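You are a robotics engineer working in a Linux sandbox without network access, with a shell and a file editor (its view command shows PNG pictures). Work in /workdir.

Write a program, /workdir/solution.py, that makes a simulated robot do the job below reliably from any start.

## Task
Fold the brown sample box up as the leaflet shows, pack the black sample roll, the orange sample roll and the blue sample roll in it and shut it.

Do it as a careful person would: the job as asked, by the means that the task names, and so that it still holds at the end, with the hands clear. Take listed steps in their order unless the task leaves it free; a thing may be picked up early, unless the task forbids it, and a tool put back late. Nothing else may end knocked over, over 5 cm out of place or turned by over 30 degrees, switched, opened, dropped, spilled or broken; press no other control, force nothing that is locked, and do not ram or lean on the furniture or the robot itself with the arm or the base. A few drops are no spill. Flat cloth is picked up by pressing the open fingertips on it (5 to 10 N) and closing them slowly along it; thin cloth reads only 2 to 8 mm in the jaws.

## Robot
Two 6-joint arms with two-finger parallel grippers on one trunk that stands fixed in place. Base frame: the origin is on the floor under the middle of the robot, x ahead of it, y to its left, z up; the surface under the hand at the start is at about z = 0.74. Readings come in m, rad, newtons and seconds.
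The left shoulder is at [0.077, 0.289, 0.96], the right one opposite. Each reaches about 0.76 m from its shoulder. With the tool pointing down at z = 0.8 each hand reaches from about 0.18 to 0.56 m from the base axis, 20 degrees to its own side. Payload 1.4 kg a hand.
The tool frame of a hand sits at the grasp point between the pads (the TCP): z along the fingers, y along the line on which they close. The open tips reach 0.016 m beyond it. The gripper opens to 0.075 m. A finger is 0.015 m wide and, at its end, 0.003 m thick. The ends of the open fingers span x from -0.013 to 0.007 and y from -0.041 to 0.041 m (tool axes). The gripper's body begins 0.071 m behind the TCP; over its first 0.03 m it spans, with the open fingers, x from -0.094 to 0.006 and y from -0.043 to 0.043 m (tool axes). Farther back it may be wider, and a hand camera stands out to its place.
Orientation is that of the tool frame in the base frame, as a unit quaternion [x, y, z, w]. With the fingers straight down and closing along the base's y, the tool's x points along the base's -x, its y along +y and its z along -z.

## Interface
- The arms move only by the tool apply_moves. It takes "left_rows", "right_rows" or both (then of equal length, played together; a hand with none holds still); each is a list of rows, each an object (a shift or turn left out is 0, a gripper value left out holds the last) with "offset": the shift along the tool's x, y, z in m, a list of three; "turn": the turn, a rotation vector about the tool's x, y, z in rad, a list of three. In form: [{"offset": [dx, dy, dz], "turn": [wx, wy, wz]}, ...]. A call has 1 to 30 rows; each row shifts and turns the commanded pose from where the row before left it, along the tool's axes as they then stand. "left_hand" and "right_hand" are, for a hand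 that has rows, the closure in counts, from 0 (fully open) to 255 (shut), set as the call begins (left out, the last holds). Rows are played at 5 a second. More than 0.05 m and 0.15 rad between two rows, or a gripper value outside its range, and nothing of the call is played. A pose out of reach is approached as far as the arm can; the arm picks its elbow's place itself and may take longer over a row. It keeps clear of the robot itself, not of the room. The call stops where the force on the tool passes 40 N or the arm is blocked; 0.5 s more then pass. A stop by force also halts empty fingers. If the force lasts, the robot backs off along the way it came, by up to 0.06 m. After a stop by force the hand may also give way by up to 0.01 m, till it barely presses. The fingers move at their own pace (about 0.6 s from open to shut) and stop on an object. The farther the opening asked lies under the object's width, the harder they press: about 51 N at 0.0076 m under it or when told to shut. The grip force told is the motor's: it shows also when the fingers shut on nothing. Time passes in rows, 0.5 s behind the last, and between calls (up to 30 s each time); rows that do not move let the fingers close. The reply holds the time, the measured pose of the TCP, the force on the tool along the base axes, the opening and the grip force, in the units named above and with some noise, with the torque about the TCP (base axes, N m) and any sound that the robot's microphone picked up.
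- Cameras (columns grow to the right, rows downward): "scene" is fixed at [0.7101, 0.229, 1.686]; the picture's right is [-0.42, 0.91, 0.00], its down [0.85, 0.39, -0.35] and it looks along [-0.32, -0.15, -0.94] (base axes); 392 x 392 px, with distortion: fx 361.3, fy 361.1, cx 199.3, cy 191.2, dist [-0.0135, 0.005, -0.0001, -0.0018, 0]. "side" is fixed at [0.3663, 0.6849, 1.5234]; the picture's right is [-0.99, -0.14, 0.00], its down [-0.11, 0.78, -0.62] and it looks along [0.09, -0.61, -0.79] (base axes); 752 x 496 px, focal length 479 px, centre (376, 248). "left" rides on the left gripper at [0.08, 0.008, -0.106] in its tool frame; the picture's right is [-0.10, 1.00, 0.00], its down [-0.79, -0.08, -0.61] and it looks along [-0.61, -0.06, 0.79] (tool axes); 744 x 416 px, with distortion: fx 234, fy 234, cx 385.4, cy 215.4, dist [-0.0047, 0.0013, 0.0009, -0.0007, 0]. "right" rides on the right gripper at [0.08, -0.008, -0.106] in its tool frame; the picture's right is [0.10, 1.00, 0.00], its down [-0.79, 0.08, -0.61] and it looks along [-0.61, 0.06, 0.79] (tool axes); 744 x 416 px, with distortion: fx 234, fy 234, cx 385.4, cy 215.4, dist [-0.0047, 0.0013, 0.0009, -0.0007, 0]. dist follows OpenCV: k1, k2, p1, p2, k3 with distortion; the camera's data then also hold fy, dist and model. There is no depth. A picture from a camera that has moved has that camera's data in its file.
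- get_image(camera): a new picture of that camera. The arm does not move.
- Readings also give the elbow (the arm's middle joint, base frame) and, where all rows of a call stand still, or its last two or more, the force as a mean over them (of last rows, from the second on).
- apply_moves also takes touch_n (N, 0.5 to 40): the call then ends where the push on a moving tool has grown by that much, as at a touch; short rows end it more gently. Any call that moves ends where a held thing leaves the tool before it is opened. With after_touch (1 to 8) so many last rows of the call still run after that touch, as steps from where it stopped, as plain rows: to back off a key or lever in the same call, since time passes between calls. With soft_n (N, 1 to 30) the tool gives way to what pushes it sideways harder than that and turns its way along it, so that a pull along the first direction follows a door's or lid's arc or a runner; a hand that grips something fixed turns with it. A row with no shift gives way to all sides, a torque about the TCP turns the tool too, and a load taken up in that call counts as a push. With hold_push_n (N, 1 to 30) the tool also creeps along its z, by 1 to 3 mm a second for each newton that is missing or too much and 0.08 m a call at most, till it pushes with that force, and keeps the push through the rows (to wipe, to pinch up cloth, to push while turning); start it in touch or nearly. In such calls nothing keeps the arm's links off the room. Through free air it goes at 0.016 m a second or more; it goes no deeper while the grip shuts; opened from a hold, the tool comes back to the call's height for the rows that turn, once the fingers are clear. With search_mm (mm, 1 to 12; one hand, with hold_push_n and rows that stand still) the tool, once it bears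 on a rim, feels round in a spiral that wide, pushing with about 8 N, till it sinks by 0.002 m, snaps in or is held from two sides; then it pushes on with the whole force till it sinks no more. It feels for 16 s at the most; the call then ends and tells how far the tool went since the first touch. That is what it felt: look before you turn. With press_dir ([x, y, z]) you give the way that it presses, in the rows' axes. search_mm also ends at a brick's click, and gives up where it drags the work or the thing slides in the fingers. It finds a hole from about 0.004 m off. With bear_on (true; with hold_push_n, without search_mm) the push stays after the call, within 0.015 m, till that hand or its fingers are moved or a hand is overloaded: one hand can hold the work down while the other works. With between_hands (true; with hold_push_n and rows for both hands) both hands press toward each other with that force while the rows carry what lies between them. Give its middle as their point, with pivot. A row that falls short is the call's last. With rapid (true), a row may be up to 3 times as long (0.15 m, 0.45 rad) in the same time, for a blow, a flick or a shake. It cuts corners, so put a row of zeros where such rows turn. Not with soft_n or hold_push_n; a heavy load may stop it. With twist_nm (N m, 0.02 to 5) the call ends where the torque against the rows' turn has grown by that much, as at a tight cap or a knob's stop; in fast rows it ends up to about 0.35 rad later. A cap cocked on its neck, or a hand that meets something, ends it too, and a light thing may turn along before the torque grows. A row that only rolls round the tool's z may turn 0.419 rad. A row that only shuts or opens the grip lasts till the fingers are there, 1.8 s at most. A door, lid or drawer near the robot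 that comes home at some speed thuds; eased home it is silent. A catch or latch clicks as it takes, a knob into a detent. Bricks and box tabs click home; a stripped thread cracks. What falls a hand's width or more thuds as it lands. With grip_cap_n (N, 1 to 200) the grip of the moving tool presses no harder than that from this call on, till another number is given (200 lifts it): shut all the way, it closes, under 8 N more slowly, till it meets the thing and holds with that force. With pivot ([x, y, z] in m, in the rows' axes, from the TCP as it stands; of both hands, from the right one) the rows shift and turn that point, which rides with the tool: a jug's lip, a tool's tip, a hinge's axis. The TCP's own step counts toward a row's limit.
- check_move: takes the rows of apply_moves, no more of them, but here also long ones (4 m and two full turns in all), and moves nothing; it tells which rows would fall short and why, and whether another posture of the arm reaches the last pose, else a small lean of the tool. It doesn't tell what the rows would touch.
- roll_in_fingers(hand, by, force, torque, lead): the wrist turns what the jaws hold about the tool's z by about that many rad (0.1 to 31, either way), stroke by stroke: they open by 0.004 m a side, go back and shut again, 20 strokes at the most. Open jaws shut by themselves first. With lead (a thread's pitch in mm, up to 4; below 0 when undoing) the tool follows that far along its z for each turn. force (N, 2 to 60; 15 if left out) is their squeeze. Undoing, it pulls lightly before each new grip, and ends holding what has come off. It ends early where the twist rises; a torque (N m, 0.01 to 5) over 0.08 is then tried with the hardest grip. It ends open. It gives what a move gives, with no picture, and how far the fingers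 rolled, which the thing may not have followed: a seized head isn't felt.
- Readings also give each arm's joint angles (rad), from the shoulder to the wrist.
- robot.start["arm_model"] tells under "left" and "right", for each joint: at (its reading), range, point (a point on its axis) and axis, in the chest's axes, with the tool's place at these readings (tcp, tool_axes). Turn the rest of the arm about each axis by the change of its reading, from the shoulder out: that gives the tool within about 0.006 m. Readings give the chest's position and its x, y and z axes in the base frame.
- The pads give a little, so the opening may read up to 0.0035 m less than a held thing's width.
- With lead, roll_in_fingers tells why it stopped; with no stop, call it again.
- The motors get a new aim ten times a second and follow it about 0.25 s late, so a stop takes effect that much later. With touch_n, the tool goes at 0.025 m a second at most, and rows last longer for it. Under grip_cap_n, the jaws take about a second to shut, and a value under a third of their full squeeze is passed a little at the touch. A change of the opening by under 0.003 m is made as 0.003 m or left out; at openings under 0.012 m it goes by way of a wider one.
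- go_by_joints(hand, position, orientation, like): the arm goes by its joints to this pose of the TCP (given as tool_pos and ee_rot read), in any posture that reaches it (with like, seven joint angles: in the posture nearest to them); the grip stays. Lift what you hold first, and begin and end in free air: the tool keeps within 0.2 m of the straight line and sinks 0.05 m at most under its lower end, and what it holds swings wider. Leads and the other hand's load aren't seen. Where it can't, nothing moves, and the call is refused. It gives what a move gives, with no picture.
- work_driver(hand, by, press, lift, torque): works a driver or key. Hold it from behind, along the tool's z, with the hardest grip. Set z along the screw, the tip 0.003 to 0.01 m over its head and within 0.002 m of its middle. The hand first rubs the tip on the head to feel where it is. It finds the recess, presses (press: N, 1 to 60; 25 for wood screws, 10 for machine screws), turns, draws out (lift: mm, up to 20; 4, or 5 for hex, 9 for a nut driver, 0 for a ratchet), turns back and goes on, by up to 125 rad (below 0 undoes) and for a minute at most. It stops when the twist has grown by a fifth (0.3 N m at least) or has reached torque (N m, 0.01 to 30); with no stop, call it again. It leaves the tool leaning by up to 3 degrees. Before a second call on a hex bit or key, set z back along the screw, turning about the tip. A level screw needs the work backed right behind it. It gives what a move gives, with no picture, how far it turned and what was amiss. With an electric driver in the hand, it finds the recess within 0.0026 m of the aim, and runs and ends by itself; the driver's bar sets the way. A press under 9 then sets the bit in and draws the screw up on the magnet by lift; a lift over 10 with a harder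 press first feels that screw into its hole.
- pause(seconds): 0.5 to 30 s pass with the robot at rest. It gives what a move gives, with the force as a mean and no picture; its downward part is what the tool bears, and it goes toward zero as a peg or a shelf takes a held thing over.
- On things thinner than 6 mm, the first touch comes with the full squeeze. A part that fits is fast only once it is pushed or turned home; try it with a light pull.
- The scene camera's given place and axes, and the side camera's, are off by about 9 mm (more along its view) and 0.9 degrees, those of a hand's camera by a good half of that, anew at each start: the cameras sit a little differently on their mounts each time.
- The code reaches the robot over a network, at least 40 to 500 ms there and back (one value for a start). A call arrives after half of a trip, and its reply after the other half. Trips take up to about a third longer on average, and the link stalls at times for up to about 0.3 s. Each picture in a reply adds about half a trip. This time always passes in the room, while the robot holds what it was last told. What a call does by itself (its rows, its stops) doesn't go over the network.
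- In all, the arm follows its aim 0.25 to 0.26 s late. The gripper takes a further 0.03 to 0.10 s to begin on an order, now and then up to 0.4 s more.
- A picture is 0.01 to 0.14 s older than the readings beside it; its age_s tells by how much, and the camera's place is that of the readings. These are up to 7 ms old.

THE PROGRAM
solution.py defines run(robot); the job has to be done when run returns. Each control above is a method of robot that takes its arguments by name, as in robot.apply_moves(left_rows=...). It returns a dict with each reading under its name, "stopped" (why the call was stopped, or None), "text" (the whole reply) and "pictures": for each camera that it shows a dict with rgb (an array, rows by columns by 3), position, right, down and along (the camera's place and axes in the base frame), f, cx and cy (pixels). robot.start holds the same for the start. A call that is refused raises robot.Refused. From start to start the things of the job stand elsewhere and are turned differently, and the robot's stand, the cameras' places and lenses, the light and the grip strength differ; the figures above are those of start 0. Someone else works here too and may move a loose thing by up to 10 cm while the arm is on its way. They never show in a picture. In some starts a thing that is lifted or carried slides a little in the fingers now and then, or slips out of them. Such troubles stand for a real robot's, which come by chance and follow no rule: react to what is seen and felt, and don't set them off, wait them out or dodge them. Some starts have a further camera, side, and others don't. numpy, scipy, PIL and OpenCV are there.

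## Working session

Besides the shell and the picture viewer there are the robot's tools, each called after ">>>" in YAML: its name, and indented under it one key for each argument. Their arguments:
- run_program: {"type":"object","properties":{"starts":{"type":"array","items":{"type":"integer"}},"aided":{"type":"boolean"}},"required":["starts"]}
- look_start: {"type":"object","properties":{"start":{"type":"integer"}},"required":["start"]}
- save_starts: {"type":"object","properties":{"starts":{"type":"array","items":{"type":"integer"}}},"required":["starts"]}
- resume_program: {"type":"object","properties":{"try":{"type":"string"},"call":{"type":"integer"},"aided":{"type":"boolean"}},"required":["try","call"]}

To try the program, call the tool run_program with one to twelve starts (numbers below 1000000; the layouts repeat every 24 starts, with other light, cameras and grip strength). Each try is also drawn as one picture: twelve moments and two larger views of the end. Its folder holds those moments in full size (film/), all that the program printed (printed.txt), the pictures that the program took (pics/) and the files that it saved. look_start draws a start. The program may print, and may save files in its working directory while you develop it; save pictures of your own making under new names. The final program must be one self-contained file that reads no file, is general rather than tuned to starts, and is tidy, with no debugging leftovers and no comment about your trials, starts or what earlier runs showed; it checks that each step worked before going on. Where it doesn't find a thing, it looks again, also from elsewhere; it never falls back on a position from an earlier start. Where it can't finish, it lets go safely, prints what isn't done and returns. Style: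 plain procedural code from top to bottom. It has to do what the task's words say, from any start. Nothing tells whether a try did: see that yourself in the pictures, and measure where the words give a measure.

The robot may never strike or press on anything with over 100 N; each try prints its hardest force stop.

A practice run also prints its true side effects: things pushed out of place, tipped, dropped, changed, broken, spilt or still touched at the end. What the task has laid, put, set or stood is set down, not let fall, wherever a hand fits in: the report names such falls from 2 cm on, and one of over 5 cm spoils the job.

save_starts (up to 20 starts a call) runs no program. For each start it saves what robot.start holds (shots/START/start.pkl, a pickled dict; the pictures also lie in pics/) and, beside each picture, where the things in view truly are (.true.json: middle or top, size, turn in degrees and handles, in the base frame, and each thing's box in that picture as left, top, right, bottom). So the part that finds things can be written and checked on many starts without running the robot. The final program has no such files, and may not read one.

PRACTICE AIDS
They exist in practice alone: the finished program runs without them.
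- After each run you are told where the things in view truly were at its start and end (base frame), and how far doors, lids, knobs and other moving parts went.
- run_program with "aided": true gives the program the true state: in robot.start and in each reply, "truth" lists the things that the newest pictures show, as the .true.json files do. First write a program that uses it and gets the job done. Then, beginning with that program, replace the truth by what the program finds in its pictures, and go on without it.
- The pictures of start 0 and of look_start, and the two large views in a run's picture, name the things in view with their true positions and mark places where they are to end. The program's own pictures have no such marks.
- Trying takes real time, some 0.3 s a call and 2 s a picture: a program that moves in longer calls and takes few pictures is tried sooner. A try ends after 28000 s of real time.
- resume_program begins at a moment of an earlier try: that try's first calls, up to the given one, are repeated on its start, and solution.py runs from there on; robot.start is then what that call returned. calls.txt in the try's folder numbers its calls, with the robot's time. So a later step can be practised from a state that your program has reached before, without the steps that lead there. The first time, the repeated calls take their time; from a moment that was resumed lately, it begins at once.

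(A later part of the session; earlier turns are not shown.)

```bash
cd /workdir && ls && wc -l src/*.py solution.py && cat mk
```

```text
__pycache__
exp
log.pkl
mk
pics
runs
shots
solution.py
src
start0
tools
v
   312 src/a_arm.py
   124 src/b_box.py
   291 src/c_see.py
   261 src/d_look.py
   359 src/e_fold.py
   123 src/f_front.py
   234 src/g_lid.py
   140 src/h_rolls.py
    92 src/i_run.py
    86 src/z_dev.py
  2024 solution.py
  4046 total
#!/usr/bin/env python3
# ./mk EXP [RUN[:START] STEP]   (EXP: - = overlay only, final = no overlay)
import sys,glob,base64,pickle
src=''.join(open(f).read() for f in sorted(glob.glob('/workdir/src/[a-y]_*.py')))
st=''
if len(sys.argv)>2:
    a=sys.argv[2].split(':'); d=glob.glob(f'/workdir/runs/{int(a[0]):03d}_'+('start'+a[1] if a[1:] else '*'))[0]; S=pickle.load(open(f'{d}/state_{sys.argv[3]}.pkl','rb'))
    st=base64.b64encode(pickle.dumps(S)).decode(); print('resume',d.split('/')[-1],S[0])
if sys.argv[1]!='final':
    src+='\nSTATE=%r\n'%st+open('/workdir/src/z_dev.py').read()
    if sys.argv[1]!='-': src+=open(f'/workdir/exp/{sys.argv[1]}.py').read()
compile(src,'s','exec'); open('/workdir/solution.py','w').write(src)
```

```bash
cd /workdir && cat src/a_arm.py src/b_box.py
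```

```text
"""Fold a mailer box from its flat blank, pack three rolls in it and shut it."""
from types import SimpleNamespace

import cv2
import numpy as np
from scipy import ndimage
from scipy.spatial.transform import Rotation

TABLE = 0.74
X, Y, Z = np.eye(3)
TIP = np.array([0, 0, 0.016])
SIGN = {'left': 1, 'right': -1}
OTHER = {'left': 'right', 'right': 'left'}

now = SimpleNamespace()


class Stuck(Exception):
    """A step of the job cannot be done."""


# ------------------------------------------------------------------ poses, as 4 x 4 matrices

def sin(degrees):
    return np.sin(np.radians(degrees))


def cos(degrees):
    return np.cos(np.radians(degrees))


def heading(degrees):
    return np.array([cos(degrees), sin(degrees), 0])


def pose_of(position, axes=np.eye(3)):
    pose = np.eye(4)
    pose[:3, :3], pose[:3, 3] = axes, position
    return pose


def shift(x, y=None, z=None):
    return pose_of(x if y is None else (x, y, z))


def spin(axis, degrees, about=(0, 0, 0)):
    axes = Rotation.from_rotvec(np.radians(degrees) * np.asarray(axis)).as_matrix()
    return pose_of(about - axes @ about, axes)


def inverse(pose):
    return np.linalg.inv(pose)


def carried(pose, points):
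    """Points given in a pose's frame, in the outer frame. The pose may be an array of poses."""
    points = np.asarray(points, float)
    place = pose[..., :3, 3] if points.ndim == 1 else pose[..., None, :3, 3]
    return points @ np.swapaxes(pose[..., :3, :3], -1, -2) + place


def turn_between(a, b):
    return Rotation.from_matrix(b[:3, :3] @ a[:3, :3].T).as_rotvec()


def blend(a, b, part):
    axes = Rotation.from_rotvec(turn_between(a, b) * part).as_matrix() @ a[:3, :3]
    return pose_of(a[:3, 3] + (b[:3, 3] - a[:3, 3]) * part, axes)


def lying_at(places):
    """Poses flat on the table at these places, which are x, y and yaw."""
    places = np.asarray(places, float)
    poses, yaw = np.tile(np.eye(4), (*places.shape[:-1], 1, 1)), places[..., 2]
    poses[..., 0, 0], poses[..., 0, 1], poses[..., 1, 0], poses[..., 1, 1] = cos(yaw), -sin(yaw), sin(yaw), cos(yaw)
    poses[..., :2, 3], poses[..., 2, 3] = places[..., :2], TABLE
    return poses


def place_of(pose):
    return np.array([pose[0, 3], pose[1, 3], np.degrees(np.arctan2(pose[1, 0], pose[0, 0]))])


def distance(places, place):
    way = places - place
    return np.hypot(way[..., 0], way[..., 1]) + 0.003 * np.abs(way[..., 2])


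def grid(*ranges):
    return np.stack(np.meshgrid(*ranges, indexing='ij'), -1).reshape(-1, len(ranges))


def downward(yaw, pitch=0, roll=0):
    """Fingers down, camera looking along yaw. Pitch leads the tips away from the camera, roll to the tool's +y."""
    return spin(Z, yaw) @ spin(X, roll) @ spin(Y, 180 - pitch)


def leaning(yaw, toward, lean):
    """Fingers down, then the wrist leant toward a heading."""
    return spin(heading(toward + 90), lean) @ downward(yaw)


def tip_at(point, turn, tip=TIP):
    return shift(point) @ turn @ shift(-np.asarray(tip))


# ------------------------------------------------------------------ charts of the table

CELL, MAP_SHAPE, MAP_CORNER = 0.005, (170, 280), np.array([0.05, -0.6])
CELLS = grid(*[MAP_CORNER[i] + CELL * np.arange(MAP_SHAPE[i]) for i in (0, 1)], [TABLE])


def on_map(chart, points):
    cells = np.clip((points[..., :2] - MAP_CORNER) / CELL + 0.5, 0, np.subtract(MAP_SHAPE, 1)).astype(int)
    return chart[cells[..., 0], cells[..., 1]]


def apart(points):
    """How far points are from what stands at the back of the table, which leans away from the robot."""
    return on_map(now.apart, points - 0.36 * X * (points[..., 2:] - TABLE))


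# ------------------------------------------------------------------ the arms' reach

JOINT_LOW = np.array([-2.583, -1.536, 0.035, -1.536, 0.035, -2.059])
JOINT_HIGH = np.array([3.019, 2.059, 3.054, 1.536, 3.107, 2.059])
JOINT_STIFFNESS = np.array([80, 80, 80, 10, 10, 10])
UPPER_ARM, FOREARM, FOREARM_BEND, WRIST_LINK = 0.264, np.hypot(0.245, 0.06), np.arctan2(0.06, 0.245), 0.074
WRIST = np.array([-0.044, 0, -0.1663])
HULL = np.array([(x, y, z) for x in (-0.094, 0.006) for y in (-0.043, 0.043) for z in (-0.071, -0.101)]
                + [(0.095, y, -0.094) for y in (-0.02, 0.02)] + [(-0.052, y, -0.032) for y in (-0.013, 0.013)])
HAND_BALLS = np.array([(0, 0, 0), (-0.02, 0, -0.04), (-0.07, 0, -0.085), (-0.02, 0, -0.085), (0.08, 0, -0.106),
                       (-0.044, 0, -0.13), WRIST])
BALL_SIZES = np.array([0.02, 0.04, 0.05, 0.05, 0.03, 0.05, 0.06, 0.055, 0.05, 0.06])


def arm_base(hand):
    return np.array([0.06, 0.3 * SIGN[hand], 0.96])


def posture(hand, pose):
    """Joint angles for tool poses, the length of arm to spare, and the middles of balls that cover the arm."""
    wrist = carried(pose, WRIST) - arm_base(hand)
    swing = np.arctan2(wrist[..., 1], wrist[..., 0])
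    out = np.stack([np.cos(swing), np.sin(swing), 0 * swing], -1)
    axes = pose[..., :3, :3] * [-1, 1, -1]
    along = np.einsum('...i,...ij->...j', out, axes)
    across = np.einsum('...i,...ij->...j', np.cross(Z, out), axes)
    lean = np.arctan2(along[..., 2], axes[..., 2, 2])
    far = np.hypot(wrist[..., 0], wrist[..., 1]) - 0.02 + WRIST_LINK * np.sin(lean)
    high = wrist[..., 2] + WRIST_LINK * np.cos(lean)
    span = np.hypot(far, high)
    corner = (UPPER_ARM ** 2 + span ** 2 - FOREARM ** 2) / (2 * UPPER_ARM * span)
    shoulder = np.arctan2(far, high) - np.arccos(np.clip(corner, -1, 1))
    elbow_far, elbow_high = UPPER_ARM * np.sin(shoulder), UPPER_ARM * np.cos(shoulder)
    slope = np.arctan2(elbow_high - high, far - elbow_far) + FOREARM_BEND
    sign = SIGN[hand]
    angles = np.stack([-sign * swing, shoulder, slope - shoulder + np.pi / 2, lean - slope + np.pi / 2,
                       np.pi / 2 - sign * np.arcsin(np.clip(across[..., 2], -1, 1)),
                       sign * np.arctan2(across[..., 0], across[..., 1])], -1)
    elbow = arm_base(hand) + out * (elbow_far[..., None] + 0.02) + Z * elbow_high[..., None]
    knuckle = arm_base(hand) + out * (far[..., None] + 0.02) + Z * high[..., None]
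    balls = np.concatenate([carried(pose, HAND_BALLS), np.stack([knuckle, (knuckle + elbow) / 2, elbow], -2)], -2)
    return angles, UPPER_ARM + FOREARM - span, balls


def tool_pose(hand, angles):
    swing, shoulder, elbow, lean, side, roll = np.degrees(angles)
    sign = SIGN[hand]
    return (shift(arm_base(hand)) @ spin(Z, -sign * swing) @ shift(0.02, 0, 0) @ spin(Y, shoulder)
            @ shift(0, 0, UPPER_ARM) @ spin(Y, elbow - 90) @ shift(0.245, 0, 0.06) @ spin(Y, lean - 90)
            @ shift(0, 0, -WRIST_LINK) @ spin(X, sign * (side - 90)) @ spin(Z, sign * roll) @ spin(Y, 180)
            @ shift(-WRIST))


def ease(hand, pose, balls_near=None):
    """How easily the arm stands at these poses: 1 with room all round, under 0 not at all."""
    angles, spare, balls = posture(hand, pose)
    hull, wrist, tip = [carried(pose, part) for part in (HULL, WRIST, TIP)]
    chest = np.minimum(np.maximum(hull[..., 0] - 0.195, hull[..., 2] - 0.95).min(-1),
                       np.maximum(wrist[..., 0] - 0.215, wrist[..., 2] - 0.975))
    lowest = np.minimum(hull[..., 2].min(-1), wrist[..., 2] - 0.07)
    margins = [(np.minimum(angles - JOINT_LOW, JOINT_HIGH - angles).min(-1) - 0.05) / 0.3, (spare - 0.004) / 0.04,
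               chest / 0.04, (lowest - TABLE - 0.003) / 0.02, (apart(balls[..., :7, :]) - BALL_SIZES[:7]).min(-1) / 0.02,
               np.where(tip[..., 2] < TABLE, (on_map(now.inside, tip) - 0.012) / 0.02, 1)]
    if balls_near is not None:
        margins.append(gap_between(balls, balls_near) / 0.03)
    return np.minimum(np.min(margins, 0), 1)


def gap_between(balls, others):
    """Least gap between an arm's balls and others, which are rows of x, y, z and size."""
    between = np.linalg.norm(balls[..., None, :] - others[..., None, :, :3], axis=-1)
    return (between - BALL_SIZES[:, None] - others[..., None, :, 3]).min((-1, -2))


def arm_balls(hand, poses):
    balls = posture(hand, poses)[2]
    return np.concatenate([balls, 0 * balls[..., :1] + BALL_SIZES[:, None]], -1)


def clearance(tools, width, points):
    """Least gap between the gripper, at each of these poses, and the points."""
    x, y, z = np.moveaxis(carried(inverse(tools), points), -1, 0)
    y, up = np.abs(y) - width / 2, TIP[2] - z
    back = 0.0025 + np.maximum(0.18 * up, 0.43 * up - 0.0075)
    finger = np.max([x - 0.007, (-0.005 - up - x) * 0.7, -0.052 - x, -y, y - back, -up, up - 0.09], 0)
    body = np.max([x - 0.008, -0.094 - x, y + width / 2 - 0.045, 0.083 - up], 0)
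    camera = np.max([x - 0.1, -x, y + width / 2 - 0.025, 0.1 - up, up - 0.15], 0)
    return np.min([finger, body, camera], 0).min(-1)


def give(hand, pose, point=TIP):
    """Each joint's turn for each newton with which a point of the tool pushes."""
    angles = posture(hand, pose)[0]
    here = carried(tool_pose(hand, angles), point)
    levers = np.array([carried(tool_pose(hand, angles + nudge), point) - here for nudge in np.eye(6) * 1e-6]) / 1e-6
    return levers / JOINT_STIFFNESS[:, None]


def loaded(hand, pose, force, point=TIP):
    """The command under which the soft arm, standing at pose, pushes with this force."""
    return tool_pose(hand, posture(hand, pose)[0] + give(hand, pose, point) @ force)


# ------------------------------------------------------------------ moving

def reading(hand):
    axes = Rotation.from_quat(now.reply[hand + '_ee_rot']).as_matrix()
    return pose_of(now.reply[hand + '_tool_pos'], axes)


def opening(hand):
    return now.reply[hand + '_opening']


def rows_to(start, goal, step, turn_step):
    turn = start[:3, :3].T @ turn_between(start, goal)
    way = goal[:3, 3] - start[:3, 3]
    count = int(np.ceil(max(np.linalg.norm(way) / step, np.linalg.norm(turn) / turn_step, 1e-6)))
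    return [{'offset': (way @ blend(start, goal, i / count)[:3, :3] / count).tolist(),
             'turn': (turn / count).tolist()} for i in range(count)]


def within_reach(hand, pose):
    angles, spare, _ = posture(hand, pose)
    return min(np.minimum(angles - JOINT_LOW, JOINT_HIGH - angles).min() - 0.02, 10 * spare - 0.01)


def relax(hand):
    """Make the pose at which the tool stands its command."""
    now.command[hand] = reading(hand)
    now.reply = now.robot.go_by_joints(hand=hand, position=list(now.reply[hand + '_tool_pos']),
                                       orientation=list(now.reply[hand + '_ee_rot']),
                                       like=list(now.reply[hand + '_joint angles']))


def play(hand, rows, **options):
    """Play rows. False if they led out of reach; Stuck if the robot stopped them."""
    now.reply = now.robot.apply_moves(**{hand + '_rows': rows}, **options)
    now.clicked |= 'click' in now.reply['text']
    if now.reply['stopped']:
        now.command = {each: reading(each) for each in SIGN}
        raise Stuck(now.reply['stopped'])
    if 'out of reach' in now.reply['text']:
        relax(hand)
        return False
    return True


def move(hand, *poses, step=0.03, turn_step=0.14, **options):
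    """Lead the command through these poses, as far as they are within reach."""
    rows, least = [], min(within_reach(hand, now.command[hand]) - 0.01, 0)
    for pose in poses:
        if within_reach(hand, pose) < least:
            break
        rows += rows_to(now.command[hand], pose, step, turn_step)
        now.command[hand] = pose
    for first in range(0, len(rows), 30):
        if not play(hand, rows[first:first + 30], **options):
            break


def jaws(hand, width, squeeze=200):
    return {hand + '_hand': int(np.clip(round(255 * (1 - width / 0.075)), 0, 255)), 'grip_cap_n': squeeze}


def set_jaws(hand, width, squeeze=200, rows=2):
    play(hand, [{'offset': [0, 0, 0]}] * rows, **jaws(hand, width, squeeze))


def wait(seconds):
    now.reply = now.robot.pause(seconds=seconds)


def trailed(hand, pose, most):
    """The command that should bring the tool to pose if it goes on trailing as now, under a load of most newtons."""
    lag = posture(hand, now.command[hand])[0] - posture(hand, reading(hand))[0]
    force = np.linalg.lstsq(give(hand, pose) * JOINT_STIFFNESS[:, None], lag * JOINT_STIFFNESS, rcond=None)[0]
    return tool_pose(hand, posture(hand, pose)[0] + lag * most / max(np.linalg.norm(force), most))


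def correct(hand, pose, most=12):
    for _ in range(2):
        read = reading(hand)
        if np.linalg.norm(pose[:3, 3] - read[:3, 3]) > 0.0012 or np.linalg.norm(turn_between(read, pose)) > 0.015:
            move(hand, trailed(hand, pose, most), step=0.015)


def settle(hand, pose, most=12):
    move(hand, pose, step=0.018)
    correct(hand, pose, most)


# ------------------------------------------------------------------ the blank
# Its frame lies under the middle of the floor, u (x) to the right side wall and v (y) to the lid.

CARD = 0.003


def mirrored(outline):
    return [(-u, v) for u, v in outline[::-1]]


def both_halves(outline):
    return outline + mirrored(outline)


SIDE = [(.0815, -.0832), (.1198, -.0832), (.1198, .0832), (.0815, .0832)]
FRONT_EAR = [(.085, -.0832), (.085, -.1325), (.1085, -.1325), (.118, -.114), (.118, -.0832)]
BACK_EAR = [(.118, .0832), (.118, .109), (.1085, .1285), (.085, .1285), (.085, .0832)]
WING = [(.077, .1295), (.085, .132), (.093, .138), (.1015, .1505), (.107, .164), (.107, .2697), (.077, .280)]
TAB = [(.029, -.169), (.029, -.172), (.061, -.172), (.061, -.169)]

# panel: the panel it hangs on, a point of its crease, the axis it folds up about, its convex pieces
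PANELS = {
    'floor': (None, None, None, [both_halves([(.0815, -.0866), (.0815, .0866)])]),
    'right side': ('floor', (.0815, 0), -Y, [SIDE]),
    'left side': ('floor', (-.0815, 0), Y, [mirrored(SIDE)]),
    'right front ear': ('right side', (.1, -.0832), -X, [FRONT_EAR]),
    'left front ear': ('left side', (-.1, -.0832), -X, [mirrored(FRONT_EAR)]),
    'right back ear': ('right side', (.1, .0832), X, [BACK_EAR]),
    'left back ear': ('left side', (-.1, .0832), X, [mirrored(BACK_EAR)]),
    'front wall': ('floor', (0, -.0866), -X, [both_halves([(.083, -.1247), (.083, -.0866)])]),
    'wall top': ('front wall', (0, -.1247), -X, [both_halves([(.080, -.1315), (.080, -.1247)])]),
    'inner wall': ('wall top', (0, -.1315), -X, [both_halves([(.076, -.169), (.079, -.1315)]), TAB, mirrored(TAB)]),
    'back wall': ('floor', (0, .0866), X, [both_halves([(.0815, .0866), (.0815, .1244)])]),
    'lid': ('back wall', (0, .1244), X, [both_halves([(.077, .1244), (.077, .2875)])]),
    'lid flap': ('lid', (0, .2875), X, [both_halves([(.072, .2875), (.061, .3175)])]),
    'right lid wing': ('lid', (.077, .2), -Y, [WING]),
    'left lid wing': ('lid', (-.077, .2), Y, [mirrored(WING)]),
}


def frame(panel, folds):
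    """Where the folds (degrees by panel) take a panel from its place in the flat blank."""
    parent, crease, axis, _ = PANELS[panel]
    if parent is None:
        return np.eye(4)
    return frame(parent, folds) @ spin(axis, folds.get(panel, 0), np.array([*crease, CARD / 2]))


NAMES = list(PANELS)
CREASES = np.array([(*(PANELS[panel][1] or (0, 0)), CARD / 2) for panel in NAMES])
AXES = np.array([0 * X, *[PANELS[panel][2] for panel in NAMES[1:]]])


def hangs_on(panel, other):
    return panel is not None and (panel == other or hangs_on(PANELS[panel][0], other))


CARRIES = np.array([[hangs_on(panel, other) for other in NAMES] for panel in NAMES])


def frames(folds):
    """The frames of all panels."""
    poses = np.tile(np.eye(4), (len(NAMES), 1, 1))
    poses[:, :3, :3] = Rotation.from_rotvec(AXES * np.radians([[folds.get(panel, 0)] for panel in NAMES])).as_matrix()
    poses[:, :3, 3] = CREASES - np.einsum('kij,kj->ki', poses[:, :3, :3], CREASES)
    for i, panel in enumerate(NAMES[1:], 1):
        poses[i] = poses[NAMES.index(PANELS[panel][0])] @ poses[i]
    return poses


def draw_blank():
    """The flat blank as a picture of panel numbers, two pixels to the millimetre."""
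    plan = np.full((1400, 1400), 255, np.uint8)
    for i, panel in enumerate(NAMES):
        for outline in PANELS[panel][3]:
            cv2.fillConvexPoly(plan, np.int32(np.round(np.array(outline) * 2000 + 700)), i)
    return plan


PLAN = draw_blank()


def panel_at(points):
    cells = np.clip(points[..., :2] * 2000 + 700.5, 0, 1399).astype(int)
    return PLAN[cells[..., 1], cells[..., 0]]


def trace_rims():
    """Points along all panels' rims: their place, the direction out of the panel, and the panel's number."""
    points, outward, numbers = [], [], []
    for i, panel in enumerate(NAMES):
        for outline in map(np.array, PANELS[panel][3]):
            for a, b in zip(outline, np.roll(outline, -1, 0)):
                count = int(np.linalg.norm(b - a) / 0.005)
                out = np.cross([*(b - a), 0], Z) / np.linalg.norm(b - a)
                points += [(*(a + (b - a) * (k + 0.5) / count), CARD / 2) for k in range(count)]
                outward += [out * np.sign(out[:2] @ (a - outline.mean(0)))] * count
                numbers += [i] * count
    return np.array(points), np.array(outward), np.array(numbers)


RIM, RIM_OUT, RIM_PANEL = trace_rims()
RIM_ALONG = np.cross(RIM_OUT, Z)
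FLUTED = (panel_at(RIM + 0.001 * RIM_OUT) == 255) & (np.abs(RIM_OUT[:, 0]) > 0.7)
FACE = np.array([(u, v, CARD / 2) for u in np.arange(-0.114, 0.12, 0.012) for v in np.arange(-0.165, 0.32, 0.012)])
FACE = FACE[panel_at(FACE) < 255]


def on_panels(poses, numbers, points):
    return np.einsum('nij,nj->ni', poses[numbers, :3, :3], points) + poses[numbers, :3, 3]


def corners(folds, panels=NAMES):
    return np.vstack([carried(frame(panel, folds), [(u, v, CARD / 2) for outline in PANELS[panel][3] for u, v in outline])
                      for panel in panels])


def surface(folds, panels=NAMES):
    """Points on the rims and all over the faces of these panels."""
    points, numbers = np.vstack([RIM, FACE]), np.r_[RIM_PANEL, panel_at(FACE)]
    chosen = np.isin(numbers, [NAMES.index(panel) for panel in panels])
    return on_panels(frames(folds), numbers[chosen], points[chosen])
```

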